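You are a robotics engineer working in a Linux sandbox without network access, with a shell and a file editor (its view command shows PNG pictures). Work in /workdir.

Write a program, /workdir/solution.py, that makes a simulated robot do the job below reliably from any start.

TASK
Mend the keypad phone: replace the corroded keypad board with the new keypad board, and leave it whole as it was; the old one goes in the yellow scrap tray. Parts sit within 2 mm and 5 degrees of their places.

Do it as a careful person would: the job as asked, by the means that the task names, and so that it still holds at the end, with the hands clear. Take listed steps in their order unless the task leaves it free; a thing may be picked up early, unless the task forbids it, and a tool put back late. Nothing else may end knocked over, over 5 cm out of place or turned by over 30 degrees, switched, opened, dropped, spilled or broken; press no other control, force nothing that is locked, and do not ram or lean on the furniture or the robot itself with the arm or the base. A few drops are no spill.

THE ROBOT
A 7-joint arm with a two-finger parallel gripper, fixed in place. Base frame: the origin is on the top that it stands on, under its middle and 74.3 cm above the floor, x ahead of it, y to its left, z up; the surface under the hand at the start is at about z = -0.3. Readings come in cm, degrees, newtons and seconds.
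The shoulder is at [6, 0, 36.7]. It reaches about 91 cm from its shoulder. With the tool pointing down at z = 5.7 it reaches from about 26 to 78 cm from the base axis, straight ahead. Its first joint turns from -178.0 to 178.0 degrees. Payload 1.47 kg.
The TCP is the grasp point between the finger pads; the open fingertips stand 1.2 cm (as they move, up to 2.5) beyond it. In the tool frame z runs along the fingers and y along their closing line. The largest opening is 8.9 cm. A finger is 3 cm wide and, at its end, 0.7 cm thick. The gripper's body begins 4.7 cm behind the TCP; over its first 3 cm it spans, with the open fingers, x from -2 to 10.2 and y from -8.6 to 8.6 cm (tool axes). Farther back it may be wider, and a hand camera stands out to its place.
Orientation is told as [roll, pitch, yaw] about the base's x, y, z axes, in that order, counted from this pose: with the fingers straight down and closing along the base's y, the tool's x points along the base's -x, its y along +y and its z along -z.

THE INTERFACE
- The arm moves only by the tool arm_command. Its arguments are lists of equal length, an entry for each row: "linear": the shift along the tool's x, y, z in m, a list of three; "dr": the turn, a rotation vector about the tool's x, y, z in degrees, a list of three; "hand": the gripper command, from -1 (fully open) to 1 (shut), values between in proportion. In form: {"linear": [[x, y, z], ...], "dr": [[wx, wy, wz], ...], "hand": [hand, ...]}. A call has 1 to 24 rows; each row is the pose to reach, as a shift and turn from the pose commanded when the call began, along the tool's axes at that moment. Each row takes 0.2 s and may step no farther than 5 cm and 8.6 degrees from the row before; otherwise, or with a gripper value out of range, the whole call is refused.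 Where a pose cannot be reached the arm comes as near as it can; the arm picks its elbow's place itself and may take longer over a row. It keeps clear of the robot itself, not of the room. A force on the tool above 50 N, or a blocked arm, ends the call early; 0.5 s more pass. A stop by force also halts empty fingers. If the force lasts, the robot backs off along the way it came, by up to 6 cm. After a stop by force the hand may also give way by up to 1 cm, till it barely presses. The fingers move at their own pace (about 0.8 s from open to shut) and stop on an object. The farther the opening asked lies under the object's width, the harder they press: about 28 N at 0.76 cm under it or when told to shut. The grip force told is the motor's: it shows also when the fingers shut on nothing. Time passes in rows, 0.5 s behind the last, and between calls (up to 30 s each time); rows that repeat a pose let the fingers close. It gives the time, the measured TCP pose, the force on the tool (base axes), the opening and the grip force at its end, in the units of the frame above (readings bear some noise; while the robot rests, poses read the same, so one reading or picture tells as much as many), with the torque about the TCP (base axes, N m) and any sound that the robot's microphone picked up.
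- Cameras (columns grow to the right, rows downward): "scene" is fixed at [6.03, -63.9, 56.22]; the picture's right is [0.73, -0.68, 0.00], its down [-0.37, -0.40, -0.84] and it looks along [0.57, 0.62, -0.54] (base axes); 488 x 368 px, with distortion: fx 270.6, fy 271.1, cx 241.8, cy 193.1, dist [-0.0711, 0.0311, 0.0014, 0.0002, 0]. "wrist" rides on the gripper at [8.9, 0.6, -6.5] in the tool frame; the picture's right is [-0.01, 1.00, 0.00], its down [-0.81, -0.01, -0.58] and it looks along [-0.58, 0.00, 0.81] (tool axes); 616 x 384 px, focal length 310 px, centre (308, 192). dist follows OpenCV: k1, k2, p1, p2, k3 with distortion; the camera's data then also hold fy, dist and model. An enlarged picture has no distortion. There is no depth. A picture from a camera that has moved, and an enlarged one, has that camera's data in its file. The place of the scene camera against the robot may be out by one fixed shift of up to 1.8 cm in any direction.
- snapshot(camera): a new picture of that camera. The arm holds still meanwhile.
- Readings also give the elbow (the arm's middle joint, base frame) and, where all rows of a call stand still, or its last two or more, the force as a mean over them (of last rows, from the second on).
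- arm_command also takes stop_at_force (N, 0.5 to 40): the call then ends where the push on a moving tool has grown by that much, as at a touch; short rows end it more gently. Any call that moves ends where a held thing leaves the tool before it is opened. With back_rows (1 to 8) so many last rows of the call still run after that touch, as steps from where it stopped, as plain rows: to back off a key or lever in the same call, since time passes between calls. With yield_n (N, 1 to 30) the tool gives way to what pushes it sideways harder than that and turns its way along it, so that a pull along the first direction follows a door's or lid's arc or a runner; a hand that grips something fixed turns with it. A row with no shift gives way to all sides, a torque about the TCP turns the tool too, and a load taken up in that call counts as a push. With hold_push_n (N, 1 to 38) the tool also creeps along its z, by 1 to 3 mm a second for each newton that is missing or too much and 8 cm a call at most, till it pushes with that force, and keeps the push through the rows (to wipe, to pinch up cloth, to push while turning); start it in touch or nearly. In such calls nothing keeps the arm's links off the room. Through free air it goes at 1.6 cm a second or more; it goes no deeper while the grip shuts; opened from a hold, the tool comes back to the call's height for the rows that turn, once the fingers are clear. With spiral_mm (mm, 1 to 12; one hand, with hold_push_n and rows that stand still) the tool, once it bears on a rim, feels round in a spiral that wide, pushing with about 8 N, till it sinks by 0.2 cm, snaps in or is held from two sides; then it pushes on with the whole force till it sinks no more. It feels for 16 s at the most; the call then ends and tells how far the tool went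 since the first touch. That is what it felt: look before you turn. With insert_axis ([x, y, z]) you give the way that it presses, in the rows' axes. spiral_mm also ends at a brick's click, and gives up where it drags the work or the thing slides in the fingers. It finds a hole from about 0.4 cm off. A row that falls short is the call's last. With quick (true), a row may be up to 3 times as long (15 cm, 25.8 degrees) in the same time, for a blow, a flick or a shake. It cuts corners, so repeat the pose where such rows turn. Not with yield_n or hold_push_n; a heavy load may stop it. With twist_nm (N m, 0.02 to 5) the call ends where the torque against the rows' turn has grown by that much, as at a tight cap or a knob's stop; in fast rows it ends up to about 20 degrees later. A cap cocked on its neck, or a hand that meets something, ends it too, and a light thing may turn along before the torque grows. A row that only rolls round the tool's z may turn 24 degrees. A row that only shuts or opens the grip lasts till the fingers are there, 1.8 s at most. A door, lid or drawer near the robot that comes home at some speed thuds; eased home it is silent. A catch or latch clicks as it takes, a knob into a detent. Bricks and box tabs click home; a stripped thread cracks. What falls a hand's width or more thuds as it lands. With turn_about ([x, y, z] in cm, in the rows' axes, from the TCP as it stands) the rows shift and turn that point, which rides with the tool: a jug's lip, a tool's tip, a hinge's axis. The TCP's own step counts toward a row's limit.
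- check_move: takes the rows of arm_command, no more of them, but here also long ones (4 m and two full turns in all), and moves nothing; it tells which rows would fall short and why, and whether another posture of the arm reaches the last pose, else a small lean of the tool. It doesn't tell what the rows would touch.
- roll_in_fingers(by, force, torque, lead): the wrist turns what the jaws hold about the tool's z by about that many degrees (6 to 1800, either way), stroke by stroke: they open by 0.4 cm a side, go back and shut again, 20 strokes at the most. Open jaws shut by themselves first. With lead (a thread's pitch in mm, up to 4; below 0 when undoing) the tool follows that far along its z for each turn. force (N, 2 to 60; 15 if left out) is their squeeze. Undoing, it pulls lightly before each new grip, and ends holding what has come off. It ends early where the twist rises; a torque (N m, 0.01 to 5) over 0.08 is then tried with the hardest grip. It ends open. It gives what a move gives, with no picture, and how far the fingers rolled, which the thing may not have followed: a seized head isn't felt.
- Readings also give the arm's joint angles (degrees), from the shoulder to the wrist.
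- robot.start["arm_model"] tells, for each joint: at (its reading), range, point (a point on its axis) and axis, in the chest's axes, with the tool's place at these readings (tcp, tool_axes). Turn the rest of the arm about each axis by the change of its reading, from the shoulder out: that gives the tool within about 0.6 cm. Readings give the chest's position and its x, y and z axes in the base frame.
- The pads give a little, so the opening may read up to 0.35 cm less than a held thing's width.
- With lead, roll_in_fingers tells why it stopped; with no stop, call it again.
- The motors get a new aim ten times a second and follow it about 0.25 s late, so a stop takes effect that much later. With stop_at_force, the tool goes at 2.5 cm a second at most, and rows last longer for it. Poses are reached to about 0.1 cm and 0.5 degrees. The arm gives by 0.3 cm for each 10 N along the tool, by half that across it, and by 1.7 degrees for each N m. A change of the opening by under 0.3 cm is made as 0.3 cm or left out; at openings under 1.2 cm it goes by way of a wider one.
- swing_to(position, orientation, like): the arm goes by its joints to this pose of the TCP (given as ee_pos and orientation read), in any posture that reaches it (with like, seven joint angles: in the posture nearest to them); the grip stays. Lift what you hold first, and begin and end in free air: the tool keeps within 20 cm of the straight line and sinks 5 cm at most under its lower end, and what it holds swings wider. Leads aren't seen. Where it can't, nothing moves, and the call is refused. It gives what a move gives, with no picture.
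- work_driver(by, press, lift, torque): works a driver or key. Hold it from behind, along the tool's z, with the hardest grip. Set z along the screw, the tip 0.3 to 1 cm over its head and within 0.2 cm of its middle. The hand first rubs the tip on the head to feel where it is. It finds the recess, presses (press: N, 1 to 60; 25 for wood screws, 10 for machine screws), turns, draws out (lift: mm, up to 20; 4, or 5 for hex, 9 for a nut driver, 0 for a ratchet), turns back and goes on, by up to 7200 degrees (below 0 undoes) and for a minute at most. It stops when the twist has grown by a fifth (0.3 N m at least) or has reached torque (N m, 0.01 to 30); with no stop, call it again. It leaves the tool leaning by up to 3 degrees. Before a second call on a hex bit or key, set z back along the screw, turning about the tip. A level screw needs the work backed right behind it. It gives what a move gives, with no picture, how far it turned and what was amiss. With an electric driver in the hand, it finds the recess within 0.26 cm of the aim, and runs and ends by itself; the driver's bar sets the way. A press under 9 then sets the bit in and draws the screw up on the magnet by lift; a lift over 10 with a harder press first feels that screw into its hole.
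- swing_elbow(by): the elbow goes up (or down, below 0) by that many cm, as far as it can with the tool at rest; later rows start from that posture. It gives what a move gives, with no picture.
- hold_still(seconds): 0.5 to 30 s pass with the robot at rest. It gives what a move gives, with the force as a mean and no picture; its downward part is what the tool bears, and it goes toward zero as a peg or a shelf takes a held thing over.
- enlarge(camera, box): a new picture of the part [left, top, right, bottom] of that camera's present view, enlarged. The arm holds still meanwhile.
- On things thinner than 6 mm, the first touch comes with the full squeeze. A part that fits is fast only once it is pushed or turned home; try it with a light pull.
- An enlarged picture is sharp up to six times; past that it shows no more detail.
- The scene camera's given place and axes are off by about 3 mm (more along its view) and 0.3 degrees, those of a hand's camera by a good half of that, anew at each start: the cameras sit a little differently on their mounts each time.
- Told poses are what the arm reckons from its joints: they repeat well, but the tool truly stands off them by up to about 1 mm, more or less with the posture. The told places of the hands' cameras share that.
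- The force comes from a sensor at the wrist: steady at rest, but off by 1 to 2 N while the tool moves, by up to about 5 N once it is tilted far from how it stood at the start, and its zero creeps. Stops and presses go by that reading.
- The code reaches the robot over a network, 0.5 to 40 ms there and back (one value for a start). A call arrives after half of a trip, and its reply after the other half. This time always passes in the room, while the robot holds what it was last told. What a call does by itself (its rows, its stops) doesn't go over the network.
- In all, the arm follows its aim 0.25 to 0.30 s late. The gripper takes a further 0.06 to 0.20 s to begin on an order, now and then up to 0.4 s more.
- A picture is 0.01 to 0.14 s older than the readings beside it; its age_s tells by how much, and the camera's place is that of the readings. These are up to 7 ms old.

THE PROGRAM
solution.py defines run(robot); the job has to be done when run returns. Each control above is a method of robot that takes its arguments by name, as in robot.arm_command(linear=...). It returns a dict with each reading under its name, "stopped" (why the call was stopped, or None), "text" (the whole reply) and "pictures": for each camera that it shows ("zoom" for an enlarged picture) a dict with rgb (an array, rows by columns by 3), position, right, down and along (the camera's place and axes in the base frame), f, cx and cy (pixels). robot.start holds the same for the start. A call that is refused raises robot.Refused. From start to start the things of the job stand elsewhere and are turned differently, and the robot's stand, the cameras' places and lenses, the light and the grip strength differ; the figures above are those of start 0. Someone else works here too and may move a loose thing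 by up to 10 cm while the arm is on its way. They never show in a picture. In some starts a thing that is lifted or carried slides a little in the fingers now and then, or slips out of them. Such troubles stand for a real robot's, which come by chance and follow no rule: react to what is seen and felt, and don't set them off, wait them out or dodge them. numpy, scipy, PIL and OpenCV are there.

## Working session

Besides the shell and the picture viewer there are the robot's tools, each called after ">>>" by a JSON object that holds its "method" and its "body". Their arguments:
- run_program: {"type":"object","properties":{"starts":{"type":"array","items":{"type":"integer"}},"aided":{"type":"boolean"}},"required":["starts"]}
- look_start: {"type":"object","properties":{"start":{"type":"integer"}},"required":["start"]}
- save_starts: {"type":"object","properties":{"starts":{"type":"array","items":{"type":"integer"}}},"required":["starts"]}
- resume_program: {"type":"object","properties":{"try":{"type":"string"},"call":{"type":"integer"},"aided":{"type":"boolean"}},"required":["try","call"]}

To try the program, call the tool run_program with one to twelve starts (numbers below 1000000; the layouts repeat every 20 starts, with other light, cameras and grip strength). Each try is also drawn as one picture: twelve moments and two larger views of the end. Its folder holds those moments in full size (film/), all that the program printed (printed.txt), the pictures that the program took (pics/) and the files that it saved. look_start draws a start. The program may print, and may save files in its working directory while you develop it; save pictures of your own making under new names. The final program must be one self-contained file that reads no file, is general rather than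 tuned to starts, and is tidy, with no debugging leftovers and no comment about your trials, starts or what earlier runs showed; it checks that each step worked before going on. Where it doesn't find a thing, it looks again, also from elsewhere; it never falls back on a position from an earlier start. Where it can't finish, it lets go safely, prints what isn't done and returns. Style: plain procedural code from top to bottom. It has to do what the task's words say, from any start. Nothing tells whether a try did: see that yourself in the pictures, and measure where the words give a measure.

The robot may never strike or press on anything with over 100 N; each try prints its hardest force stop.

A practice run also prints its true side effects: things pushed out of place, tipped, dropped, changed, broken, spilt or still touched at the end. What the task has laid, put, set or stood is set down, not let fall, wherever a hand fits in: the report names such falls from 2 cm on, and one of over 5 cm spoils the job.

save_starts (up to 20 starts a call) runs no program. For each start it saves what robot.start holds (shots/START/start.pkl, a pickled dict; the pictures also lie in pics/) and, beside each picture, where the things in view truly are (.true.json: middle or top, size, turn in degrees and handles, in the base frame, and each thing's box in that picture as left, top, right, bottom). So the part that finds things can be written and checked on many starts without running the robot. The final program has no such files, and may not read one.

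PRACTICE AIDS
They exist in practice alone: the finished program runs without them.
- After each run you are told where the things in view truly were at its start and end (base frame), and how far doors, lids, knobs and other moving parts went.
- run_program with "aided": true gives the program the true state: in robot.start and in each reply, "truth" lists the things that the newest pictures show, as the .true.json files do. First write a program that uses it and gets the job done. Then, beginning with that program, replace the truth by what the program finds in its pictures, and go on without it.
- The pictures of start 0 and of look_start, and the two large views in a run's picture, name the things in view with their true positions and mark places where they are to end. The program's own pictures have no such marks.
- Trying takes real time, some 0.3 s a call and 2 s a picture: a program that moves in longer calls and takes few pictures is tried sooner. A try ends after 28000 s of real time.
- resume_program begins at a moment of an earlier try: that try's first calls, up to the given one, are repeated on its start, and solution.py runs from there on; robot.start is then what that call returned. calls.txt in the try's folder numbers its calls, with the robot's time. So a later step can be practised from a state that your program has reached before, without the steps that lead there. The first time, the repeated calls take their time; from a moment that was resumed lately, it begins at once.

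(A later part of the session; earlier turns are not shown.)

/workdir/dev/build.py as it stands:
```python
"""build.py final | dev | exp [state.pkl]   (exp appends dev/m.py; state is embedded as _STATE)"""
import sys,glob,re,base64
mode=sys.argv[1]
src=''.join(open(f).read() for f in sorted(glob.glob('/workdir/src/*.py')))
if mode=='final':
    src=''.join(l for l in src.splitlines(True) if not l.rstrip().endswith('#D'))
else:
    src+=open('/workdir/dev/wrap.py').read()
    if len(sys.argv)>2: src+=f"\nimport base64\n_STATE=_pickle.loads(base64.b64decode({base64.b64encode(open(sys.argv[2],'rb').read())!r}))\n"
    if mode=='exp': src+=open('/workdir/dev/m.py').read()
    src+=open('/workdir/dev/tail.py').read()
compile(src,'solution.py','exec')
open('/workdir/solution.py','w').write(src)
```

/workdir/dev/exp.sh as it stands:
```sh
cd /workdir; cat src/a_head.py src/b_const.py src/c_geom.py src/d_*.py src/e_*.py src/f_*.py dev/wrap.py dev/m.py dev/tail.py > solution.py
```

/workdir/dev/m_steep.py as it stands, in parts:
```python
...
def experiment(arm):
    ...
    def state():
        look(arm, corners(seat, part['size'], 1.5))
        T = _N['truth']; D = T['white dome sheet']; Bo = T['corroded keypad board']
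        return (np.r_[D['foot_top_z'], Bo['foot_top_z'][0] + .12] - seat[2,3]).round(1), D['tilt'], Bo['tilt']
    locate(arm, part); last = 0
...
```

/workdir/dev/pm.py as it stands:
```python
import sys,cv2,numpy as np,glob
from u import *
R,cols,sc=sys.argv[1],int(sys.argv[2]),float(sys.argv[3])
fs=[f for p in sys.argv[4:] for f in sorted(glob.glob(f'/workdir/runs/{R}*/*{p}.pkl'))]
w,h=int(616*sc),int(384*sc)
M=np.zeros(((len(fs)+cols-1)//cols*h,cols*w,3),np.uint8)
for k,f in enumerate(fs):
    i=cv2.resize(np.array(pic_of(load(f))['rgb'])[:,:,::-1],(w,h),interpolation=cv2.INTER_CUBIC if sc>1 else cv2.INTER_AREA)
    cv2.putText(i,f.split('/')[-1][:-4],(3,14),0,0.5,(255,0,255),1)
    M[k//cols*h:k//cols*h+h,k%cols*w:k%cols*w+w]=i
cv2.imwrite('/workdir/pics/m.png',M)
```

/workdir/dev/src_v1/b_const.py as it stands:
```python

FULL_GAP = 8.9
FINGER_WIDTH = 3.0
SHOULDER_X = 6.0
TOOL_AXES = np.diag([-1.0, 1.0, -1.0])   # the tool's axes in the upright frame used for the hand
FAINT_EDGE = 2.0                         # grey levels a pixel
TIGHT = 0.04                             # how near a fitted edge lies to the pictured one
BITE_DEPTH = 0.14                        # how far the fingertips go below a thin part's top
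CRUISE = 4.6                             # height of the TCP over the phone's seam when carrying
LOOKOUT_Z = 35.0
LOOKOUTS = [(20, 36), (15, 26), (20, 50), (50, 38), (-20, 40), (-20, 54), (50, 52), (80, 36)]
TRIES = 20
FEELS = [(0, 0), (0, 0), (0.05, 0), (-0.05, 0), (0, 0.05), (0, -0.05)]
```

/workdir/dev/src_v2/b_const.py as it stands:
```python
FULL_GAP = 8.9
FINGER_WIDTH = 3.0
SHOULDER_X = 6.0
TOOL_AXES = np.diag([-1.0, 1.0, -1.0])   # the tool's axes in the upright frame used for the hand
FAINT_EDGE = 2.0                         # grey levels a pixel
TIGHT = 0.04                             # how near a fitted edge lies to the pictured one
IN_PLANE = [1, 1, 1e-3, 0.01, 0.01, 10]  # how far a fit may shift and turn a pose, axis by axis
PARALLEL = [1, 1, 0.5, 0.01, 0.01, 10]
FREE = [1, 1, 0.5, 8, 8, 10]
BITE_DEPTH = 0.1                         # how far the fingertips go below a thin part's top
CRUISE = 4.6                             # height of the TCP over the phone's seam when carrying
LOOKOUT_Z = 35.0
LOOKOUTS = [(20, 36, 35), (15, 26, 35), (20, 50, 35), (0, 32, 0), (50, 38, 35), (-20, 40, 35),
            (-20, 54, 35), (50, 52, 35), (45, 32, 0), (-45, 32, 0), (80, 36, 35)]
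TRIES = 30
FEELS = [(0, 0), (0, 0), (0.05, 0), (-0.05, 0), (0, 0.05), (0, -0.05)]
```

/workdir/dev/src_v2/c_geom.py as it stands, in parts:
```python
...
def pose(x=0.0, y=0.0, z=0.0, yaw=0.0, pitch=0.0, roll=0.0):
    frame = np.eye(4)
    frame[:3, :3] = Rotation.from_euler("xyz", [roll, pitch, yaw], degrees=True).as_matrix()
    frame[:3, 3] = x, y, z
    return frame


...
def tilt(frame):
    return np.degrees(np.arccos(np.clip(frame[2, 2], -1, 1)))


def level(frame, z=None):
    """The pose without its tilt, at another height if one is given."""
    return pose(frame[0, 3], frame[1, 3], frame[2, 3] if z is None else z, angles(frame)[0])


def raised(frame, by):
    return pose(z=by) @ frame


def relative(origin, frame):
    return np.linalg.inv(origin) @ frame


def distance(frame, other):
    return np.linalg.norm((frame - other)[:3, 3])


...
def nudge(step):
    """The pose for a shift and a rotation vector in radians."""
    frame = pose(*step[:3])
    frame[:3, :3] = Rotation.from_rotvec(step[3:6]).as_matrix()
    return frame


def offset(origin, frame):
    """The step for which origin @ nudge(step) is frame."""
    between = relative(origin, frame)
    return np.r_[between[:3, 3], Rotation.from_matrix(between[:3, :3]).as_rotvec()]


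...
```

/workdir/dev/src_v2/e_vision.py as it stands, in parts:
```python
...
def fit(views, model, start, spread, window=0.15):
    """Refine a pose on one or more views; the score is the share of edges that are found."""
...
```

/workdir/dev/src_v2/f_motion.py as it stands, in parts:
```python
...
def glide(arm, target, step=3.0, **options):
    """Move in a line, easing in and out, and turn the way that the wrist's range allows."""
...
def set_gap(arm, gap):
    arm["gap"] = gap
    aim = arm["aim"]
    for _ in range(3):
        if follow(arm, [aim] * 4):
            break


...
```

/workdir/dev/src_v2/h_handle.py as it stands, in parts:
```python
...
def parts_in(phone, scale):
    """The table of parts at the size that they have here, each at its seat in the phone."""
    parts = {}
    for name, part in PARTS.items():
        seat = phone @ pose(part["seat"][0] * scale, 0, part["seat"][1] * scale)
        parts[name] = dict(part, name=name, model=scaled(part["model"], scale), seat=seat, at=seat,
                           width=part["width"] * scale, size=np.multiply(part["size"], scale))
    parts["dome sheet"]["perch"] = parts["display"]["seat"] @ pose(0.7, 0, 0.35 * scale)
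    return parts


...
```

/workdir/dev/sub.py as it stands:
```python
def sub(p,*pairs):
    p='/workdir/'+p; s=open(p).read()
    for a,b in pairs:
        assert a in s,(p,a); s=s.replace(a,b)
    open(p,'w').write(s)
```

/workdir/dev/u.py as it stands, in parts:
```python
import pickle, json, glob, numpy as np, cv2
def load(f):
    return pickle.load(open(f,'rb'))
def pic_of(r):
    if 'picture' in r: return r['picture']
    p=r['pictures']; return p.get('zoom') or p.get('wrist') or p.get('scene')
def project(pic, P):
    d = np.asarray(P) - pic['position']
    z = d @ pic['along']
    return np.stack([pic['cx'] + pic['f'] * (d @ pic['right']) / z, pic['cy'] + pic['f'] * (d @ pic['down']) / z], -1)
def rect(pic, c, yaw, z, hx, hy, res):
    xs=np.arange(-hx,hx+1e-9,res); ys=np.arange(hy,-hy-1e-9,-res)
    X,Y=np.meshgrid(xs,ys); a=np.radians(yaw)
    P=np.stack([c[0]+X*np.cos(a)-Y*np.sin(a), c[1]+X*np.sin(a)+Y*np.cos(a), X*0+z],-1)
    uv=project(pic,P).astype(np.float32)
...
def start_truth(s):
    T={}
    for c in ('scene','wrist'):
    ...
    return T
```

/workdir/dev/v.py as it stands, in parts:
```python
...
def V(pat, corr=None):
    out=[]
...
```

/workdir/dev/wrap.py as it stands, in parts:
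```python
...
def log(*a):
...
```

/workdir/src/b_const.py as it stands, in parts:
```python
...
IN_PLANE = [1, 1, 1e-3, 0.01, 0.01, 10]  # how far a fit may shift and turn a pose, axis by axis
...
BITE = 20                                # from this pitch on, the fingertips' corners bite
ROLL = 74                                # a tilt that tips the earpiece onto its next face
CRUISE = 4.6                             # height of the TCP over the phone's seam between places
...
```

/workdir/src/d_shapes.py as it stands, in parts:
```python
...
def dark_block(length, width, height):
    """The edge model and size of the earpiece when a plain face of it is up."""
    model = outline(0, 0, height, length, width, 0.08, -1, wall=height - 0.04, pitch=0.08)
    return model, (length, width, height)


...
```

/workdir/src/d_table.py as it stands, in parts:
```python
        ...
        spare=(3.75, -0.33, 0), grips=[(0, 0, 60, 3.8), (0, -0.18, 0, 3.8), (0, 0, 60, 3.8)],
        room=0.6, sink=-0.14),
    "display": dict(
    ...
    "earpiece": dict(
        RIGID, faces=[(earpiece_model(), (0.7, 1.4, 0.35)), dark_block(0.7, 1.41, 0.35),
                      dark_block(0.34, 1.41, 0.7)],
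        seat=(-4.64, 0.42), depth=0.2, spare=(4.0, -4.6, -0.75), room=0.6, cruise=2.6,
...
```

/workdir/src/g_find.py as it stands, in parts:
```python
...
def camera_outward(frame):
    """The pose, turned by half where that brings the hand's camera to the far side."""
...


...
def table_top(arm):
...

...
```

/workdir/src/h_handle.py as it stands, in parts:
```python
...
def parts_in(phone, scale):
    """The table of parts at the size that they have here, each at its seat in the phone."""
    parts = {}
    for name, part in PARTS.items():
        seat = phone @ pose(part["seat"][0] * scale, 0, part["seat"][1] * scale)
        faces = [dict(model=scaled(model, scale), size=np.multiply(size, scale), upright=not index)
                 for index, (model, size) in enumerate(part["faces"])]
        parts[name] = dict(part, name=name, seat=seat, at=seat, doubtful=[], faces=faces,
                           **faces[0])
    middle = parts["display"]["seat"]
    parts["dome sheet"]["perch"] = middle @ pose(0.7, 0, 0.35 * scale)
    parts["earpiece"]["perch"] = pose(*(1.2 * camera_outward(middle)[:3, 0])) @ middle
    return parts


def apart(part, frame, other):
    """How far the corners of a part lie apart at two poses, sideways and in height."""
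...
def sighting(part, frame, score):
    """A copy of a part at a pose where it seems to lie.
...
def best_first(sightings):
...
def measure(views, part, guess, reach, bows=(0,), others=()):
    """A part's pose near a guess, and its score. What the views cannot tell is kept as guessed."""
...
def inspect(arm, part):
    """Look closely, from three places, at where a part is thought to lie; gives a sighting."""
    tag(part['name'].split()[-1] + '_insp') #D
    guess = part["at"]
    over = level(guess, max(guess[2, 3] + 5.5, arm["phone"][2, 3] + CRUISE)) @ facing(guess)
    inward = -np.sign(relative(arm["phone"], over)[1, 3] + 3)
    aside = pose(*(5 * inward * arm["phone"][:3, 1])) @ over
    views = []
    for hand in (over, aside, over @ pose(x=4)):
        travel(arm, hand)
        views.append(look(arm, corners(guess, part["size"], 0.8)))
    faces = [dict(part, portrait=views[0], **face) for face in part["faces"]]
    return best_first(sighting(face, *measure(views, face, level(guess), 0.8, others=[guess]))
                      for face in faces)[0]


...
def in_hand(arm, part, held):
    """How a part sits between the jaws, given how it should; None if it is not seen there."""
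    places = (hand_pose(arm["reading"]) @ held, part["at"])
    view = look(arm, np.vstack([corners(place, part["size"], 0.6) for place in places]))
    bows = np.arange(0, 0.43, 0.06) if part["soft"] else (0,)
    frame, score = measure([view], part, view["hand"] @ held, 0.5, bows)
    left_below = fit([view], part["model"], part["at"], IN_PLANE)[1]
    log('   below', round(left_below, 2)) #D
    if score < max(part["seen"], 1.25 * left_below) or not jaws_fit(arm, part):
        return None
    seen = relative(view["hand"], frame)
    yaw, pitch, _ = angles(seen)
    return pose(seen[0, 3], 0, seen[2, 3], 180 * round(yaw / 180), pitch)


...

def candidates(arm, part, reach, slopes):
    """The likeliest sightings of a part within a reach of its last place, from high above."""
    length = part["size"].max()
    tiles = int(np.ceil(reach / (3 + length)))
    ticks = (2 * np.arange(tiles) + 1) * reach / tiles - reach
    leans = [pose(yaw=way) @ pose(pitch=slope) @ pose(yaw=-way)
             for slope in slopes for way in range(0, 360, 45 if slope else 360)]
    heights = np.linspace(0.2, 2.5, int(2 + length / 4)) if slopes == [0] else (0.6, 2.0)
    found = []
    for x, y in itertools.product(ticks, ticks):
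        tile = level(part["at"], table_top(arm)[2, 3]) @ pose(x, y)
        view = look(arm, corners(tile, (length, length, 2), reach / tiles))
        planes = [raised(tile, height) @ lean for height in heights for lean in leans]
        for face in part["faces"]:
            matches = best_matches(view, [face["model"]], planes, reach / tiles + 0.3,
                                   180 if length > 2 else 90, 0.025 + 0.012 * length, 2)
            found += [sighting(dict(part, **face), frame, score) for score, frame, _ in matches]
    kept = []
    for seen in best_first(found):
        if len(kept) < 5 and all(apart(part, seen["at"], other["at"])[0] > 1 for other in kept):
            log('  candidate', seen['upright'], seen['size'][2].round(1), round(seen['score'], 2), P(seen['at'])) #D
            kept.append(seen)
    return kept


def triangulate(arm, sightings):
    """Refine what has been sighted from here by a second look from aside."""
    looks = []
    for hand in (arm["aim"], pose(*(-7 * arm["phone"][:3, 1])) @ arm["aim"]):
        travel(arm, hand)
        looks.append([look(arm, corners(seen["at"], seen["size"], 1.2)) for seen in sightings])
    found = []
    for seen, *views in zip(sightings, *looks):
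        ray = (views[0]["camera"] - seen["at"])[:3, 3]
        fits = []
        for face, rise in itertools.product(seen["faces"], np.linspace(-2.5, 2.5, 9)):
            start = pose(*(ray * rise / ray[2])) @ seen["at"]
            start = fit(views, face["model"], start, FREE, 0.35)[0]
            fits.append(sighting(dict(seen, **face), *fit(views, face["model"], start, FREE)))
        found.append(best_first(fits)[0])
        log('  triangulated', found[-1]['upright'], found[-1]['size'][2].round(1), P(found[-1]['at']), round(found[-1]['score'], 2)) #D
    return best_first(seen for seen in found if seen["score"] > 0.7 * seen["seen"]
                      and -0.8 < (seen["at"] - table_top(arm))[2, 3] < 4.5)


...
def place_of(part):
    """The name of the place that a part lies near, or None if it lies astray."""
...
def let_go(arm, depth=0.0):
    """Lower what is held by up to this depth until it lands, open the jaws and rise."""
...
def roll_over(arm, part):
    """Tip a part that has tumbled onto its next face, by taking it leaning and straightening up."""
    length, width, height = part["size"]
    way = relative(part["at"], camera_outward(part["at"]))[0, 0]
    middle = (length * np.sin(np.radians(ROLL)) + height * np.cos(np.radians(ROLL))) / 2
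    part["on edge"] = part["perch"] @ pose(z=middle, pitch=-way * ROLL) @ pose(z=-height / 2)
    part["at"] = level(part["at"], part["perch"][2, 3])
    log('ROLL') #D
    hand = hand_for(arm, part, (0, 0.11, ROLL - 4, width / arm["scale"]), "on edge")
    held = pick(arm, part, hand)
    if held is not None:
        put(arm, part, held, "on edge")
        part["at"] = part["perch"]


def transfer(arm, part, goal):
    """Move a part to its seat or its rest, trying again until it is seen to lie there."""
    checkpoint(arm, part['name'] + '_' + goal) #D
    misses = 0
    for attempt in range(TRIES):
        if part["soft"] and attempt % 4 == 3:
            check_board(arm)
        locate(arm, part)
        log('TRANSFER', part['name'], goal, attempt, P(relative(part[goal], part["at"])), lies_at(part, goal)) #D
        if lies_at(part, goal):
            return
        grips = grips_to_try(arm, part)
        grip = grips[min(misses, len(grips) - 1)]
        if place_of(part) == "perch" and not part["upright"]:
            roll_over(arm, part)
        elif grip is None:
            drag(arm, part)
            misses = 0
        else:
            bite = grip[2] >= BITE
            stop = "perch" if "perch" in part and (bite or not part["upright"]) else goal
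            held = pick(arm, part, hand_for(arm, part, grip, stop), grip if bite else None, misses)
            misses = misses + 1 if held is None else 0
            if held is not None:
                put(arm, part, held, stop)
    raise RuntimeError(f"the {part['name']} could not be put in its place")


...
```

View /workdir/pics/m.png

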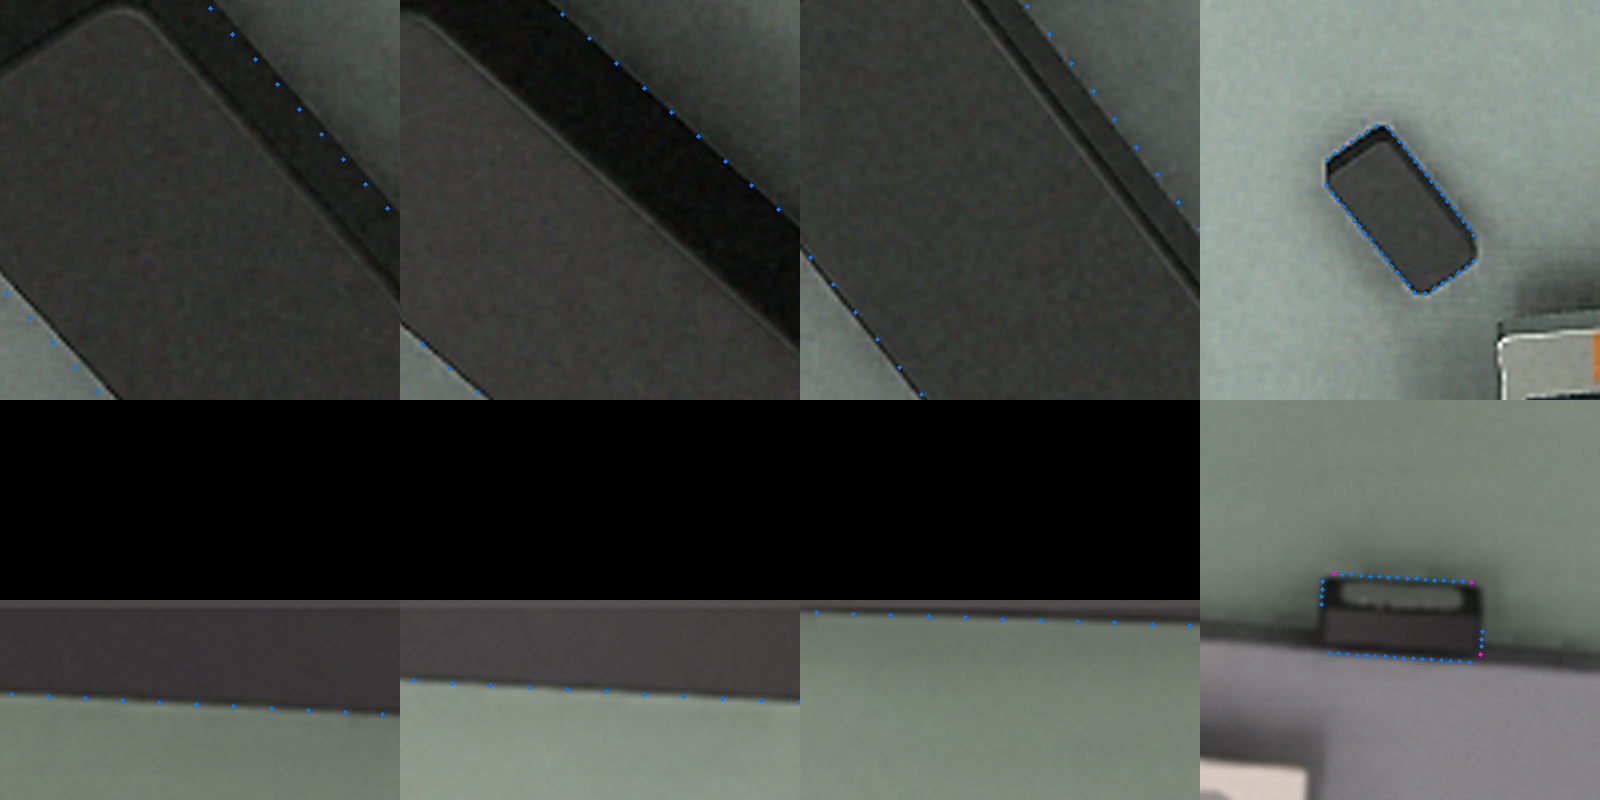

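```bash
cd /workdir; python - <<'EOF'
import sys; sys.path.insert(0,'dev')
from sub import sub
sub('src/d_table.py',('dark_block(0.7, 1.41, 0.35)','dark_block(0.66, 1.4, 0.35)'),('dark_block(0.34, 1.41, 0.7)','dark_block(0.35, 1.39, 0.7)'))
sub('src/d_shapes.py',('length, width, 0.08, -1','length, width, 0.1, -1'))
sub('src/h_handle.py',('''    kept = []
    for seen in best_first(found):
        if len(kept) < 5 and all(apart(part, seen["at"], other["at"])[0] > 1 for other in kept):
''','''    kept = []
    for seen in best_first(found):
        seen["at"] = along_sight(view, seen["at"], tile[2, 3] + 1.5)
        if len(kept) < 5 and all(distance(seen["at"], other["at"]) > 0.8 for other in kept):
'''),
('''        ray = (views[0]["camera"] - seen["at"])[:3, 3]
        fits = []
        for face, rise in itertools.product(seen["faces"], np.linspace(-2.5, 2.5, 9)):
            start = pose(*(ray * rise / ray[2])) @ seen["at"]
''','''        fits = []
        for face, height in itertools.product(seen["faces"], np.linspace(0, 3.5, 8)):
            start = along_sight(views[0], seen["at"], table_top(arm)[2, 3] + height)
'''),
('def candidates(','''def along_sight(view, frame, z):
    """A pose shifted to another height along a view's line of sight."""
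    ray = (view["camera"] - frame)[:3, 3]
    return pose(*(ray * (z - frame[2, 3]) / ray[2])) @ frame


def candidates('''))
EOF
cat > dev/m_drop.py <<'EOF'

import random as _random
_put = put; _DROPS = {}
def put(arm, part, held, goal):
    key = (part['name'], goal); rnd = _random.Random(str((key, round(arm['scale'], 2), _DROPS.get(key, 0), _SEED)))
    if goal in ('seat', 'rest') and _DROPS.get(key, 0) < 1 and rnd.random() < _WHO.get(part['name'], 0):
        _DROPS[key] = _DROPS.get(key, 0) + 1
        cruise = part['cruise'] if place_of(part) else CRUISE
        up = lambda f: raised(f, max(0, arm['phone'][2, 3] + cruise - f[2, 3]))
        a, b = up(arm['aim']), up(raised(part[goal] @ np.linalg.inv(held), part['depth'] + .55)); k = rnd.uniform(.05, .95)
        glide(arm, a, 1.5); glide(arm, a @ nudge(offset(a, b) * k) @ pose(yaw=rnd.uniform(-15, 15)), 1.5)
        if part['name'] == 'earpiece':
            c = arm['aim'] @ held; glide(arm, raised(c @ pose(pitch=rnd.uniform(-14, 0), roll=rnd.uniform(-15, 15)) @ np.linalg.inv(held), 1.0), 1.5)
        carried = arm['aim'] @ held
        set_gap(arm, part['width'] + .8); log('HARNESS DROP', key, round(k, 2))
        part['at'] = level(carried, table_top(arm)[2, 3] + 0.4) @ pose(rnd.uniform(-2, 2), rnd.uniform(-1, 1))
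        return let_go(arm)
    _DROPS[key] = 1
    return _put(arm, part, held, goal)
EOF
cat > dev/m.py <<'EOF'

def scrap_board(arm): raise RuntimeError('over')
def take_apart(arm):
    e = arm['parts']['earpiece']; e['rest'] = arm["mat"] @ pose(*(e["spare"] * arm["stretch"]))
    transfer(arm, e, 'perch')
    roll_over(arm, e)
    transfer(arm, e, 'rest')
    transfer(arm, e, 'seat')
EOF
ls runs/042_start6/state_ear*; python dev/build.py exp runs/042_start8/state_earpiece_rest_329.st
```

```text
runs/042_start6/state_earpiece_rest_344.st
runs/042_start6/state_earpiece_seat_487.st
runs/042_start6/state_earpiece_seat_941.st
```

>>> {"method": "resume_program", "body": {"try": "042_start8", "call": 329, "aided": true}}

```text
start 8: the program ran to its end; ended at 645 s after 154 calls; force stops 0; side effects: none; picture: runs/046_start8/film.png
truly, at the start (base frame, cm): new keypad board middle [64.9, 32.1, 1.1], turned 8.0 degrees; rubber keymat middle [47.8, 26.5, 2.5], turned 3.0 degrees; red front shell middle [45.0, 26.4, 2.2], turned 3.0 degrees; yellow scrap tray top [63.7, 10.3, 0.0], turned 19.0 degrees; copper heat plate middle [11.5, 31.7, 0.9], turned 3.0 degrees; camera bezel middle [11.5, 25.4, 0.9], turned 3.0 degrees; link ribbon middle [5.9, 37.1, 1.0], turned 3.0 degrees; spare parts mat middle [25.9, 26.5, 0.2], turned 3.0 degrees; selfie camera middle [11.5, 19.9, 1.0], turned 3.0 degrees; small parts mat middle [6.5, 25.6, 0.2], turned 3.0 degrees; keypad phone leaflet middle [43.6, 53.1, 12.4], turned 2.0 degrees; bare phone chassis middle [-14.0, 23.6, 1.2], turned 3.0 degrees; smartphone leaflet middle [-15.3, 50.9, 12.4], turned 3.0 degrees
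truly, at the end (base frame, cm): new keypad board middle [64.9, 32.1, 1.1], turned 8.0 degrees; oblong earpiece middle [40.2, 26.2, 2.4], turned 3.0 degrees; small display middle [23.9, 18.3, 0.9], turned 3.0 degrees; white dome sheet middle [29.8, 26.2, 0.8], turned 3.0 degrees; rubber keymat middle [22.5, 25.9, 1.0], turned 3.0 degrees; red front shell middle [25.8, 34.1, 1.2], turned 3.0 degrees; corroded keypad board middle [45.0, 26.4, 2.3], turned 3.0 degrees; yellow scrap tray top [63.7, 10.3, 0.0], turned 19.0 degrees; spare parts mat middle [25.9, 26.5, 0.2], turned 3.0 degrees; keypad phone leaflet middle [43.6, 53.1, 12.4], turned 2.0 degrees; circuit board mat middle [64.5, 35.3, 0.3], turned 8.0 degrees; yellow scrap tray middle [63.7, 10.3, 0.7], turned 19.0 degrees
Stopped: over. Not done: scrap the old board, rebuild it on the new board, close the shell.
```

```bash
cd /workdir; bash dev/L 046_start8 'ROLL|lean|FAILED|grip |BLOCK|LOCATE|TRUE obl|STOP|REACH|UNSEEN|SOUGHT| at |miss' | cut -c1-170 | head -70
```

```text
[340|5] LOCATE earpiece [.04 .005 -.04 .202 . -.] .78 True .4
[340|5] TRUE oblong earpiece [40.3, 26.2, 2.4] [.7, 1.4, .3] 3.0 0 [2.2, 2.5]
[356|5] miss [-.001 -.007 . -.133 -.4 -.126] [15.9, 29.4, 15.7, 135.2, -65.4, 14.0, -90.2]
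[357|5] grip -.011 -.010 [41.06, 26.3, 5.08] [-.4, -11.3, 2.8] F [.1, .0, 1.2] gap 1.44 grip 17.9 []
[360|6] up [41.02, 26.27, 6.18] [-.4, -11.3, 2.8] F [.0, .3, 1.3] gap 1.44 grip 17.9 []
[360|6] TRUE oblong earpiece [40.3, 26.2, 3.4] [.7, 1.4, .3] 3.0 1 [3.3, 3.6]
[366|7] down [42.49, 26.35, 5.09] [-.4, -11.3, 2.8] F [.1, -.1, 1.1] gap 1.44 grip 17.7 ['stopped in row 6: the force on the tool changed by']
[367|7] at [-.024 .033 -.01 .089 -.001 -.392]
[378|10] LOCATE earpiece [.056 .068 -.089 .08 . .] .81 True .4
[378|10] TRUE oblong earpiece [41.7, 26.3, 2.4] [.7, 1.4, .3] 3.0 0 [2.2, 2.5]
[378|10] ROLL
[381|10] lean .7
[388|10] miss [.009 -.021 .007 .253 .201 .208] [26.7, 62.6, 33.0, 136.3, 49.5, -79.8, -11.5]
[389|10] grip -.011 -.022 [40.89, 26.3, 5.06] [.5, 49.2, -176.8] F [-.8, .2, 1.8] gap 1.44 grip 16.6 []
[392|11] up [40.88, 26.27, 6.17] [.5, 49.2, -176.9] F [-.7, .6, 2.0] gap 1.44 grip 16.5 []
[392|11] TRUE oblong earpiece [41.7, 26.3, 3.4] [.7, 1.4, .3] 3.0 0 [3.3, 3.6]
[392|11] PICK FAILED earpiece 
[405|14] LOCATE earpiece [-.022 -.018 -.007 -.459 . -.] .79 True .4
[405|14] TRUE oblong earpiece [41.8, 26.3, 2.4] [.7, 1.4, .3] 3.0 0 [2.2, 2.5]
[415|14] miss [-.007 -.002 -.006 .045 -.1 -.191] [-10.8, 39.8, 42.6, 130.9, -79.7, 30.1, -85.1]
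[416|14] grip -.011 .013 [42.55, 26.29, 5.07] [.2, -10.9, 2.3] F [.8, -.1, .8] gap 1.44 grip 15.7 []
[419|15] up [42.54, 26.34, 6.16] [.2, -10.9, 2.3] F [-.1, .0, .8] gap 1.44 grip 15.8 []
[419|15] TRUE oblong earpiece [41.7, 26.3, 3.4] [.7, 1.4, .3] 3.0 0 [3.3, 3.6]
[425|16] down [31.29, 22.05, 2.99] [.2, -11.0, 3.2] F [.8, -.2, 1.1] gap 1.44 grip 15.9 ['stopped in row 5: the force on the tool changed by']
[426|16] at [-.011 -.036 .086 .049 -.1 .196]
[437|19] LOCATE earpiece [.14 -.035 -.111 .98 . .] .71 True .4
[437|19] TRUE oblong earpiece [30.5, 22.0, .3] [.7, 1.4, .3] 4.0 0 [.1, .4]
[446|22] LOCATE earpiece [-.083 .01 .086 .047 . -.] .69 True .4
[446|22] TRUE oblong earpiece [30.5, 22.0, .3] [.7, 1.4, .3] 4.0 0 [.1, .4]
[455|22] miss [.002 -.02 .002 -.015 -. .197] [-8.6, 32.8, 38.8, 147.5, -102.2, 23.8, -59.5]
[456|22] grip -.011 .003 [31.25, 22.06, 2.88] [.2, -11.0, 4.2] F [.4, -.1, .6] gap 1.44 grip 16.1 []
[459|23] up [31.24, 22.11, 3.94] [.2, -11.0, 4.2] F [.0, -.6, .6] gap 1.44 grip 15.7 []
[459|23] TRUE oblong earpiece [30.4, 22.0, 1.3] [.7, 1.4, .3] 4.0 0 [1.2, 1.5]
[467|24] down [41.0, 26.25, 5.03] [.2, -10.9, 2.7] F [.0, -.3, .2] gap 1.44 grip 16.3 ['stopped in row 6: the force on the tool changed by']
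[468|24] at [.054 .031 -.012 .105 .097 .196]
[479|27] LOCATE earpiece [.037 .035 -.082 -.143 . .] .75 True .4
[479|27] TRUE oblong earpiece [40.2, 26.2, 2.4] [.7, 1.4, .3] 3.0 0 [2.2, 2.5]
```

```bash
cd /workdir; bash dev/L 046_start8 '^.39[12]' | cut -c1-200; python - <<'EOF'
import sys; sys.path.insert(0,'dev')
from sub import sub
sub('src/h_handle.py',('''    middle = parts["display"]["seat"]
    parts["dome sheet"]["perch"] = middle @ pose(0.7, 0, 0.35 * scale)
    parts["earpiece"]["perch"] = pose(*(1.2 * camera_outward(middle)[:3, 0])) @ middle
''','''    parts["dome sheet"]["perch"] = parts["display"]["seat"] @ pose(0.7, 0, 0.35 * scale)
    parts["earpiece"]["perch"] = parts["display"]["seat"] @ pose(0, 1.1, 0, -90)
'''),
('''    way = relative(part["at"], camera_outward(part["at"]))[0, 0]
''',''),('pitch=-way * ROLL','pitch=-ROLL'),('ROLL - 4','ROLL - 12'),
('''if place_of(part) == "perch" and not part["upright"]:''','''if not part["upright"] and apart(part, part["perch"], part["at"])[0] < 0.4:'''),
('''    left_below = fit([view], part["model"], part["at"], IN_PLANE)[1]''','''    left_below = fit([view], part["model"], part["at"], IN_PLANE)[1] if part["soft"] else 0'''))
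sub('src/b_const.py',('ROLL = 74','ROLL = 76'))
EOF
python dev/build.py exp runs/042_start8/state_earpiece_rest_329.st
```

```text
[392|11] measure earpiece 1 [-.078 .011 -. .497] .6 free [-.078 .007 -.25 1.125 .267 .239] .67 bow .0
[392|11] below .67
[392|11] up [40.88, 26.27, 6.17] [.5, 49.2, -176.9] F [-.7, .6, 2.0] gap 1.44 grip 16.5 []
[392|11] TRUE oblong earpiece [41.7, 26.3, 3.4] [.7, 1.4, .3] 3.0 0 [3.3, 3.6]
[392|11] PICK FAILED earpiece 
```

>>> {"method": "resume_program", "body": {"try": "042_start8", "call": 329, "aided": true}}

```text
start 8: the program ran to its end; ended at 865 s after 345 calls; force stops 0; side effects: none; picture: runs/047_start8/film.png
truly, at the start (base frame, cm): new keypad board middle [64.9, 32.1, 1.1], turned 8.0 degrees; rubber keymat middle [47.8, 26.5, 2.5], turned 3.0 degrees; red front shell middle [45.0, 26.4, 2.2], turned 3.0 degrees; yellow scrap tray top [63.7, 10.3, 0.0], turned 19.0 degrees; copper heat plate middle [11.5, 31.7, 0.9], turned 3.0 degrees; camera bezel middle [11.5, 25.4, 0.9], turned 3.0 degrees; link ribbon middle [5.9, 37.1, 1.0], turned 3.0 degrees; spare parts mat middle [25.9, 26.5, 0.2], turned 3.0 degrees; selfie camera middle [11.5, 19.9, 1.0], turned 3.0 degrees; small parts mat middle [6.5, 25.6, 0.2], turned 3.0 degrees; keypad phone leaflet middle [43.6, 53.1, 12.4], turned 2.0 degrees; bare phone chassis middle [-14.0, 23.6, 1.2], turned 3.0 degrees; smartphone leaflet middle [-15.3, 50.9, 12.4], turned 3.0 degrees
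truly, at the end (base frame, cm): new keypad board middle [64.9, 32.1, 1.1], turned 8.0 degrees; oblong earpiece middle [40.2, 26.2, 2.4], turned 3.0 degrees; small display middle [23.9, 18.3, 0.9], turned 3.0 degrees; white dome sheet middle [29.8, 26.2, 0.8], turned 3.0 degrees; rubber keymat middle [22.5, 25.9, 1.0], turned 3.0 degrees; red front shell middle [25.8, 34.1, 1.2], turned 3.0 degrees; corroded keypad board middle [45.0, 26.4, 2.3], turned 3.0 degrees; yellow scrap tray top [63.7, 10.3, 0.0], turned 19.0 degrees; spare parts mat middle [25.9, 26.5, 0.2], turned 3.0 degrees; keypad phone leaflet middle [43.6, 53.1, 12.4], turned 2.0 degrees; circuit board mat middle [64.5, 35.3, 0.3], turned 8.0 degrees; yellow scrap tray middle [63.7, 10.3, 0.7], turned 19.0 degrees
Stopped: over. Not done: scrap the old board, rebuild it on the new board, close the shell.
```

```bash
cd /workdir; bash dev/L 047_start8 'ROLL|lean|FAILED|BLOCK|LOCATE|TRUE obl|STOP|REACH|UNSEEN|SOUGHT| at |miss' | cut -c1-130 | head -70
```

```text
[340|5] LOCATE earpiece [.056 -.006 -.038 .335 . -.] .71 True .4
[340|5] TRUE oblong earpiece [40.3, 26.2, 2.4] [.7, 1.4, .3] 3.0 0 [2.2, 2.5]
[346|5] miss [.001 .011 -.012 .031 .1 .006] [15.1, 29.6, 16.3, 135.2, -64.4, 14.0, -91.8]
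[350|6] TRUE oblong earpiece [40.2, 26.2, 3.5] [.7, 1.4, .3] 3.0 0 [3.3, 3.7]
[356|7] at [-.048 -.015 -.029 .105 -. .196]
[367|10] LOCATE earpiece [-.01 -.012 -.067 -.306 -. .] .75 True .4
[367|10] TRUE oblong earpiece [42.9, 27.5, 2.4] [.7, 1.4, .3] -87.0 0 [2.2, 2.5]
[367|10] ROLL
[368|10] lean 1
[390|10] miss [-.006 .028 -.013 -.143 .1 -.106] [-59.6, 86.1, 54.0, 134.9, -18.7, 11.2, -101.1]
[394|11] TRUE oblong earpiece [42.8, 27.5, 3.5] [.7, 1.4, .3] -87.0 1 [3.3, 3.7]
[400|12] at [-.08 -.013 -.024 .133 -.036 .125]
[412|15] LOCATE earpiece [-.25 -.007 -.055 -.323 . .] .66 False .7
[412|15] TRUE oblong earpiece [42.9, 27.7, 2.5] [.7, 1.4, .3] 100.0 90 [2.2, 2.9]
[412|15] ROLL
[413|15] lean 1
[423|15] miss [-.02 .014 .004 -.135 .1 -.122] [-56.4, 82.1, 55.1, 135.4, -.8, 10.0, -114.6]
[427|16] TRUE oblong earpiece [42.9, 27.6, 3.5] [.7, 1.4, .3] -180.0 90 [3.2, 3.9]
[433|17] at [.033 .02 .046 -.146 .022 -.182]
[445|20] LOCATE earpiece [-.083 .011 .005 .221 -. .] .67 False .4
[445|20] TRUE oblong earpiece [42.9, 27.5, 2.4] [.7, 1.4, .3] 93.0 180 [2.2, 2.5]
[445|20] ROLL
[446|20] lean 1
[455|20] miss [-.017 .014 -.014 -.068 -.2 -.061] [-52.2, 76.1, 56.0, 134.4, 22.4, 11.9, -132.1]
[459|21] TRUE oblong earpiece [42.9, 27.5, 3.5] [.7, 1.4, .3] 93.0 179 [3.3, 3.7]
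[465|22] at [-.125 .021 -.03 -.008 .194 -.032]
[477|25] LOCATE earpiece [-.233 .021 -.124 -.807 -. .] .63 False .7
[477|25] TRUE oblong earpiece [42.9, 27.7, 2.5] [.7, 1.4, .3] -75.0 90 [2.2, 2.9]
[477|25] ROLL
[478|25] lean 1
[492|25] miss [-. .017 .021 -.011 .1 -.076] [-37.5, 60.0, 47.7, 129.8, 65.9, 25.9, -162.4]
[496|26] TRUE oblong earpiece [42.9, 27.8, 3.7] [.7, 1.4, .3] 78.0 90 [3.3, 4.0]
[501|27] STOPPED [42.84, 29.31, 4.87] [.1, -16.0, -87.2] F [.0, -.2, -.3] gap 1.16 grip .2 ['stopped in row 3: the held thing left
[504|27] at [-.006 -.01 -.009 -.047 -.198 .212]
[516|30] LOCATE earpiece [.266 .633 -.072 -18.473 . .] .77 True .4
[516|30] TRUE oblong earpiece [43.5, 27.2, 2.4] [.7, 1.4, .3] -106.0 0 [2.2, 2.5]
[535|33] miss [.024 .017 -.013 .301 .3 -.042] [62.2, 36.5, -23.9, 121.4, 14.7, 34.6, -45.4]
[539|34] TRUE oblong earpiece [43.5, 27.2, 3.5] [.7, 1.4, .3] -106.0 1 [3.3, 3.7]
[547|35] at [.017 -.048 .034 .03 -.301 .098]
[558|38] LOCATE earpiece [.079 -.05 -.303 -.095 8.669 .438] .76 False .7
[558|38] TRUE oblong earpiece [30.4, 22.0, .3] [.7, 1.4, .3] 3.0 0 [.1, .4]
[564|38] miss [.057 -.296 .228 .089 .131 -.43] [34.7, 25.0, -1.2, 152.3, -35.5, 1.0, -113.9]
[568|39] TRUE oblong earpiece [30.4, 22.0, 1.1] [.7, 1.4, .3] 3.0 0 [.9, 1.3]
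[575|40] at [-.064 .026 -.42 .18 .286 .099]
[586|43] LOCATE earpiece [-.442 .022 -.02 1.129 -. -.] .8 True .4
[586|43] TRUE oblong earpiece [42.9, 27.9, 2.4] [.7, 1.4, .3] -87.0 0 [2.2, 2.5]
[592|43] miss [-.016 -.01 -.017 .135 -. .226] [49.9, 33.1, -10.6, 124.0, -6.3, 29.9, -47.6]
[596|44] TRUE oblong earpiece [42.9, 27.9, 3.5] [.7, 1.4, .3] -87.0 1 [3.3, 3.7]
[603|45] at [.021 .071 .058 -.189 -.203 .]
[614|48] LOCATE earpiece [.049 .052 .021 -.899 . -.] .78 True .4
[614|48] TRUE oblong earpiece [30.4, 22.1, .3] [.7, 1.4, .3] 2.0 0 [.1, .4]
[623|51] LOCATE earpiece [.008 .002 -.004 -.286 -. .] .74 True .4
[623|51] TRUE oblong earpiece [30.4, 22.1, .3] [.7, 1.4, .3] 2.0 0 [.1, .4]
[635|51] miss [-.002 -.012 .012 .095 -. .218] [51.1, 27.8, -17.9, 143.5, -104.5, -2.3, -41.6]
[639|52] TRUE oblong earpiece [30.4, 22.1, 1.3] [.7, 1.4, .3] 2.0 0 [1.2, 1.5]
[659|53] at [.017 .007 -.042 -.014 . .098]
[670|56] LOCATE earpiece [-.048 .007 .007 .341 . .] .69 True .4
[670|56] TRUE oblong earpiece [40.2, 26.2, 2.4] [.7, 1.4, .3] 3.0 0 [2.2, 2.5]
```

```bash
cd /workdir/dev; cat > t18.py <<'EOF'
import v as M
from v import *
import pickle,sys
run=sys.argv[1]
S=pickle.load(open('/workdir/runs/042_start8/state_earpiece_rest_329.st','rb'))
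e=parts_in(S['phone'],S['scale'])['earpiece']
A=V(f'{run}/*earpiece_insp')
for i in range(0,len(A),3):
    vs=A[i:i+3]; t=vs[-1]['r']['truth']['oblong earpiece']
    yaw=t['yaw'] if t['tilt']!=90 else -87
    g=pose(*t['centre'][:2],t['foot_top_z'][0]+.03,yaw); out=[]
    for face in e['faces']:
        f,q=measure(vs,dict(e,**face),g,.8)
        per=[fit([v],face['model'],f,[1e-4]*6,.04)[1] for v in vs]
        out.append(f"{q:.2f} {np.round(per,2)} z{f[2,3]-g[2,3]:+.2f} t{tilt(f):2.0f}")
    print(vs[0]['name'][:3],f"{t['tilt']:3}",' | '.join(out).replace('0.','.'))
EOF
python t18.py 047_start8
```

```text
003   0 .71 [.73 .67 .7 ] z-.08 t 0 | .68 [.69 .81 .54] z+.05 t 0 | .48 [.53 .46 .44] z-.28 t 0
008   0 .75 [.88 .6  .76] z-.11 t 0 | .80 [.92 .7  .77] z-.12 t 0 | .47 [.45 .5  .46] z-.44 t 0
013  90 .43 [.28 .49 .51] z-.04 t 0 | .66 [.72 .63 .64] z+.25 t 0 | .76 [.7  .81 .8 ] z-.09 t 0
018 180 .35 [.38 .32 .37] z-.07 t 0 | .78 [.87 .73 .75] z-.04 t 0 | .60 [.75 .53 .52] z+.01 t 0
023  90 .49 [.51 .41 .56] z+.08 t 0 | .56 [.62 .42 .63] z+.24 t 0 | .74 [.77 .72 .73] z-.16 t 0
028   0 .77 [.8  .75 .75] z-.11 t 0 | .75 [.81 .74 .7 ] z-.14 t 0 | .51 [.5  .47 .55] z-.11 t 0
031   0 .74 [.83 .64 .71] z-.11 t 0 | .73 [.83 .68 .7 ] z-.08 t 0 | .59 [.59 .59 .59] z-.11 t 0
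036   0 .74 [.84 .81 .59] z-.07 t 0 | .83 [.92 .87 .71] z-.09 t 0 | .68 [.69 .56 .77] z-.04 t 0
041   0 .80 [.84 .79 .77] z-.06 t 0 | .89 [.91 .9  .84] z-.07 t 0 | .38 [.36 .34 .46] z+.02 t 0
046   0 .78 [.8  .82 .72] z-.09 t 0 | .87 [.87 .87 .87] z-.11 t 0 | .68 [.72 .53 .77] z-.05 t 0
049   0 .74 [.72 .83 .68] z-.10 t 0 | .80 [.74 .88 .78] z-.11 t 0 | .39 [.39 .31 .48] z+.01 t 0
054   0 .69 [.67 .62 .79] z-.03 t 0 | .69 [.63 .65 .81] z-.00 t 0 | .57 [.4  .63 .66] z-.35 t 0
```

```bash
cd /workdir; grep -h 'LOCATE earpiece' runs/042*/log.txt runs/041*/log.txt 2>/dev/null | awk '{print $NF}' | sort | tr '\n' ' '; python - <<'EOF'
import sys; sys.path.insert(0,'dev')
from sub import sub
sub('src/h_handle.py',('''    return best_first(sighting(face, *measure(views, face, level(guess), 0.8, others=[guess]))
                      for face in faces)[0]
''','''    found = [sighting(face, *measure(views, face, level(guess), 0.8, others=[guess]))
             for face in faces]
    return found[0] if found[0]["score"] > part["seen"] + 0.12 else best_first(found)[0]
'''),('over @ pose(x=4)):','over @ pose(x=4 if part["size"][0] > 2 else 6)):'))
EOF
(echo "_SEED=1; _WHO={'front shell':.5,'display':1,'earpiece':1,'old board':1,'new board':1,'keymat':.3,'dome sheet':.3}"; cat dev/m_drop.py) > dev/m.py; python dev/build.py exp; bash dev/L 042_start0 | tail -32 | cut -c1-190
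```

```text
0.17 0.21 0.58 0.62 0.64 0.65 0.66 0.67 0.68 0.69 0.69 0.69 0.69 0.72 0.72 0.73 0.73 0.73 0.74 0.74 0.75 0.75 0.77 0.78 0.78 0.79 0.79 0.81 0.81 [350|61] miss [-.026 .02 -.02 -.037 .1 -.036] [37.7, 65.6, 17.2, 127.0, 52.1, -79.4, -.8]
[351|61] grip .082 .013 [46.68, 23.6, 4.71] [-.1, 60.1, 174.7] F [.3, -.8, -.2] gap 3.71 grip .2 []
[353|62] measure display 1 [.015 -.024 . -.008] .85 free [.011 -.019 .042 .057 .627 1.906] .87 bow .0
[356|63] measure display 1 [.001 .006 . -.035] .89 free [-.007 .01 .03 -.033 1.37 1.062] .9 bow .0
[359|64] measure display 1 [-.035 -.015 . -.043] .89 free [-.04 -.01 .032 -.047 .858 1.507] .9 bow .0
[362|65] measure dome sheet 1 [.063 -.002 . .018] .63 free [.072 .001 .062 -.024 -2.714 .628] .68 bow .3
[362|65] below .16
[362|65] up [46.7, 23.63, 5.78] [-.1, 60.1, 174.6] F [.5, -.3, -.9] gap 3.71 grip .2 []
[362|65] TRUE white dome sheet [48.2, 23.6, 3.5] [4.6, 3.8, .1] -5.0 0 [3.3, 3.7]
[367|66] measure dome sheet 1 [.5 .231 -. .356] .28 free [.416 .24 .116 .431 -1.246 .385] .29 bow .0
[367|66] below .18
[367|66] UNSEEN
[367|66] TRUE white dome sheet [45.1, 24.0, 2.6] [4.6, 3.8, .1] -5.0 0 [2.5, 2.6]
[369|66] hover [.033 .006 .754 .241 -. .05] [46.1, 62.6, 15.4, 132.4, 58.4, -79.0, 5.3]
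[370|66] down [42.56, 24.0, 5.21] [.0, 60.1, 174.6] F [.1, -.8, -.5] gap 3.71 grip .1 []
[371|66] at [-.012 .004 .101 -.172 .1 .1]
[383|69] measure old board 3 [-.034 .232 .053 -.019] .42 free [-.052 -.013 .085 -.123 .327 -.508] .53 bow .0
[383|69] LOCATE old board [-.052 -.013 .085 -.123 .327 -.508] .53
[383|69] TRUE new keypad board [64.6, 26.2, 1.1] [10.4, 4.0, .5] -6.0 0 [.9, 1.4]
[383|69] TRUE corroded keypad board [45.3, 23.8, 2.3] [10.4, 4.0, .5] -6.0 0 [2.1, 2.5]
[383|69] TRANSFER old board seat 0 [-.052 -.013 .043 -.123 .327 -.508] True
[392|72] measure dome sheet 3 [.177 .19 .016 .429] .56 free [.17 .189 .026 .29 -.011 -.437] .56 bow .0
[392|72] LOCATE dome sheet [.177 .19 .016 .429 . -.] .56
[392|72] TRUE white dome sheet [45.1, 24.0, 2.6] [4.6, 3.8, .1] -5.0 0 [2.5, 2.6]
[392|72] TRANSFER dome sheet rest 3 [14.051 -.575 1.702 .477 . -.] False
[396|72] rehearsed 0 3.707 3.71
[416|72] miss [.012 .017 .021 -.175 .1 -.2] [47.6, 51.8, -24.8, 94.4, -149.9, -40.7, 13.1]
[417|72] grip .082 .021 [44.25, 24.02, 4.76] [.0, -.1, -4.9] F [.0, .3, .6] gap 3.71 grip .3 []
[420|73] measure dome sheet 1 [.12 -.038 -. .196] .44 free [.15 -.039 -.028 .252 -.206 .2] .44 bow .24
[420|73] below .12
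[420|73] up [44.17, 23.99, 5.85] [.0, -.1, -4.9] F [.1, -.1, .8] gap 3.71 grip .5 []
[420|73] TRUE white dome sheet [45.1, 24.0, 3.8] [4.6, 3.8, .1] -5.0 0 [3.6, 4.0]
```

```bash
cd /workdir; for p in 'dome' 'keymat' 'display' 'front' 'old' 'new'; do echo "$p locate: $(grep -h "LOCATE $p" runs/042*/log.txt | awk '{print $NF}' | sort | head -12| tr '\n' ' ')"; echo "   hand: $(grep -h -A1 "measure $p.* 1 \[" runs/042*/log.txt | grep -B1 below | grep measure | sed 's/.*\] \([0-9.]*\) free.*/\1/' | sort | head -12 | tr '\n' ' ')"; done; cd dev; python pm.py 042_start0 2 1 '070_*' '072_*' '073_*' '065_*'
```

```text
dome locate: 0.56 0.62 0.65 0.67 0.7 0.7 0.72 0.72 0.74 0.74 0.74 0.75 
   hand: 0.28 0.32 0.34 0.36 0.44 0.48 0.53 0.53 0.63 0.64 0.64 0.64 
keymat locate: 0.6 0.65 0.71 0.73 0.74 0.75 0.76 0.76 0.77 0.77 0.78 0.79 
   hand: 0.62 0.81 0.82 0.83 0.83 0.84 0.85 0.85 0.85 0.86 0.86 0.86 
display locate: 0.11 0.43 0.64 0.65 0.67 0.67 0.68 0.73 0.74 0.75 0.75 0.75 
   hand: 0.13 0.15 0.29 0.81 0.83 0.85 0.86 0.86 0.87 0.88 0.9 0.9 
front locate: 0.58 0.61 0.63 0.64 0.64 0.66 0.66 0.66 0.67 0.68 0.69 0.69 
   hand: 0.38 0.72 0.76 0.77 0.79 0.8 0.8 0.84 0.84 0.86 0.86 0.86 
old locate: 0.17 0.4 0.5 0.52 0.53 0.54 0.54 0.56 0.58 0.65 0.66 0.69 
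   hand: 0.23 0.24 0.44 0.47 0.53 0.55 0.58 0.6 0.61 0.62 0.63 0.68 
new locate: 0.26 0.5 0.52 0.54 0.55 0.56 0.57 0.58 0.6 0.61 0.63 0.63 
   hand: 0.48 0.52 0.54 0.54 0.58 0.6 0.6 0.61 0.62 0.62 0.63 0.63 
```

View /workdir/pics/m.png

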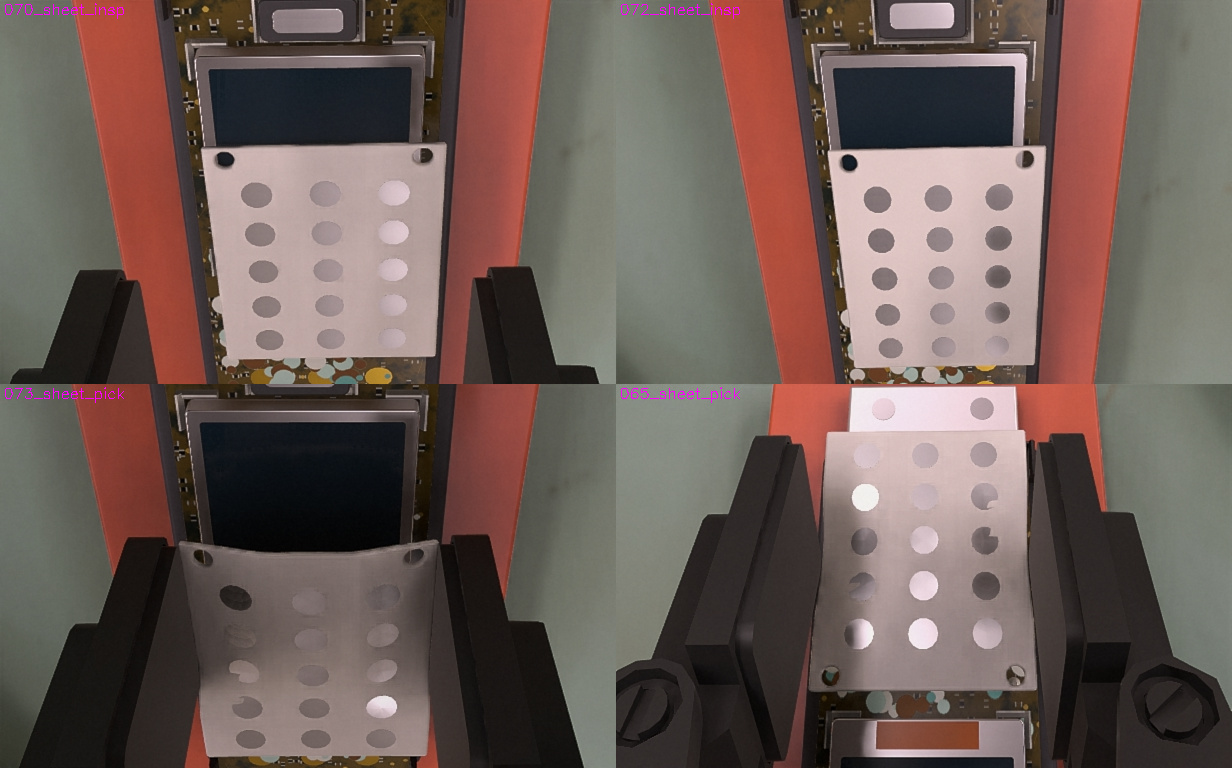

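```bash
cd /workdir; python - <<'EOF'
import sys; sys.path.insert(0,'dev')
from sub import sub
sub('src/h_handle.py',('if score < max(part["seen"], 1.25 * left_below)','if score < max(0.36, 1.25 * left_below)'))
sub('src/d_table.py',('room=0.6, sink=-0.14)','room=0.6, sink=-0.14, seen=0.42)'))
EOF
python dev/build.py exp
```

```text
(no output)
```

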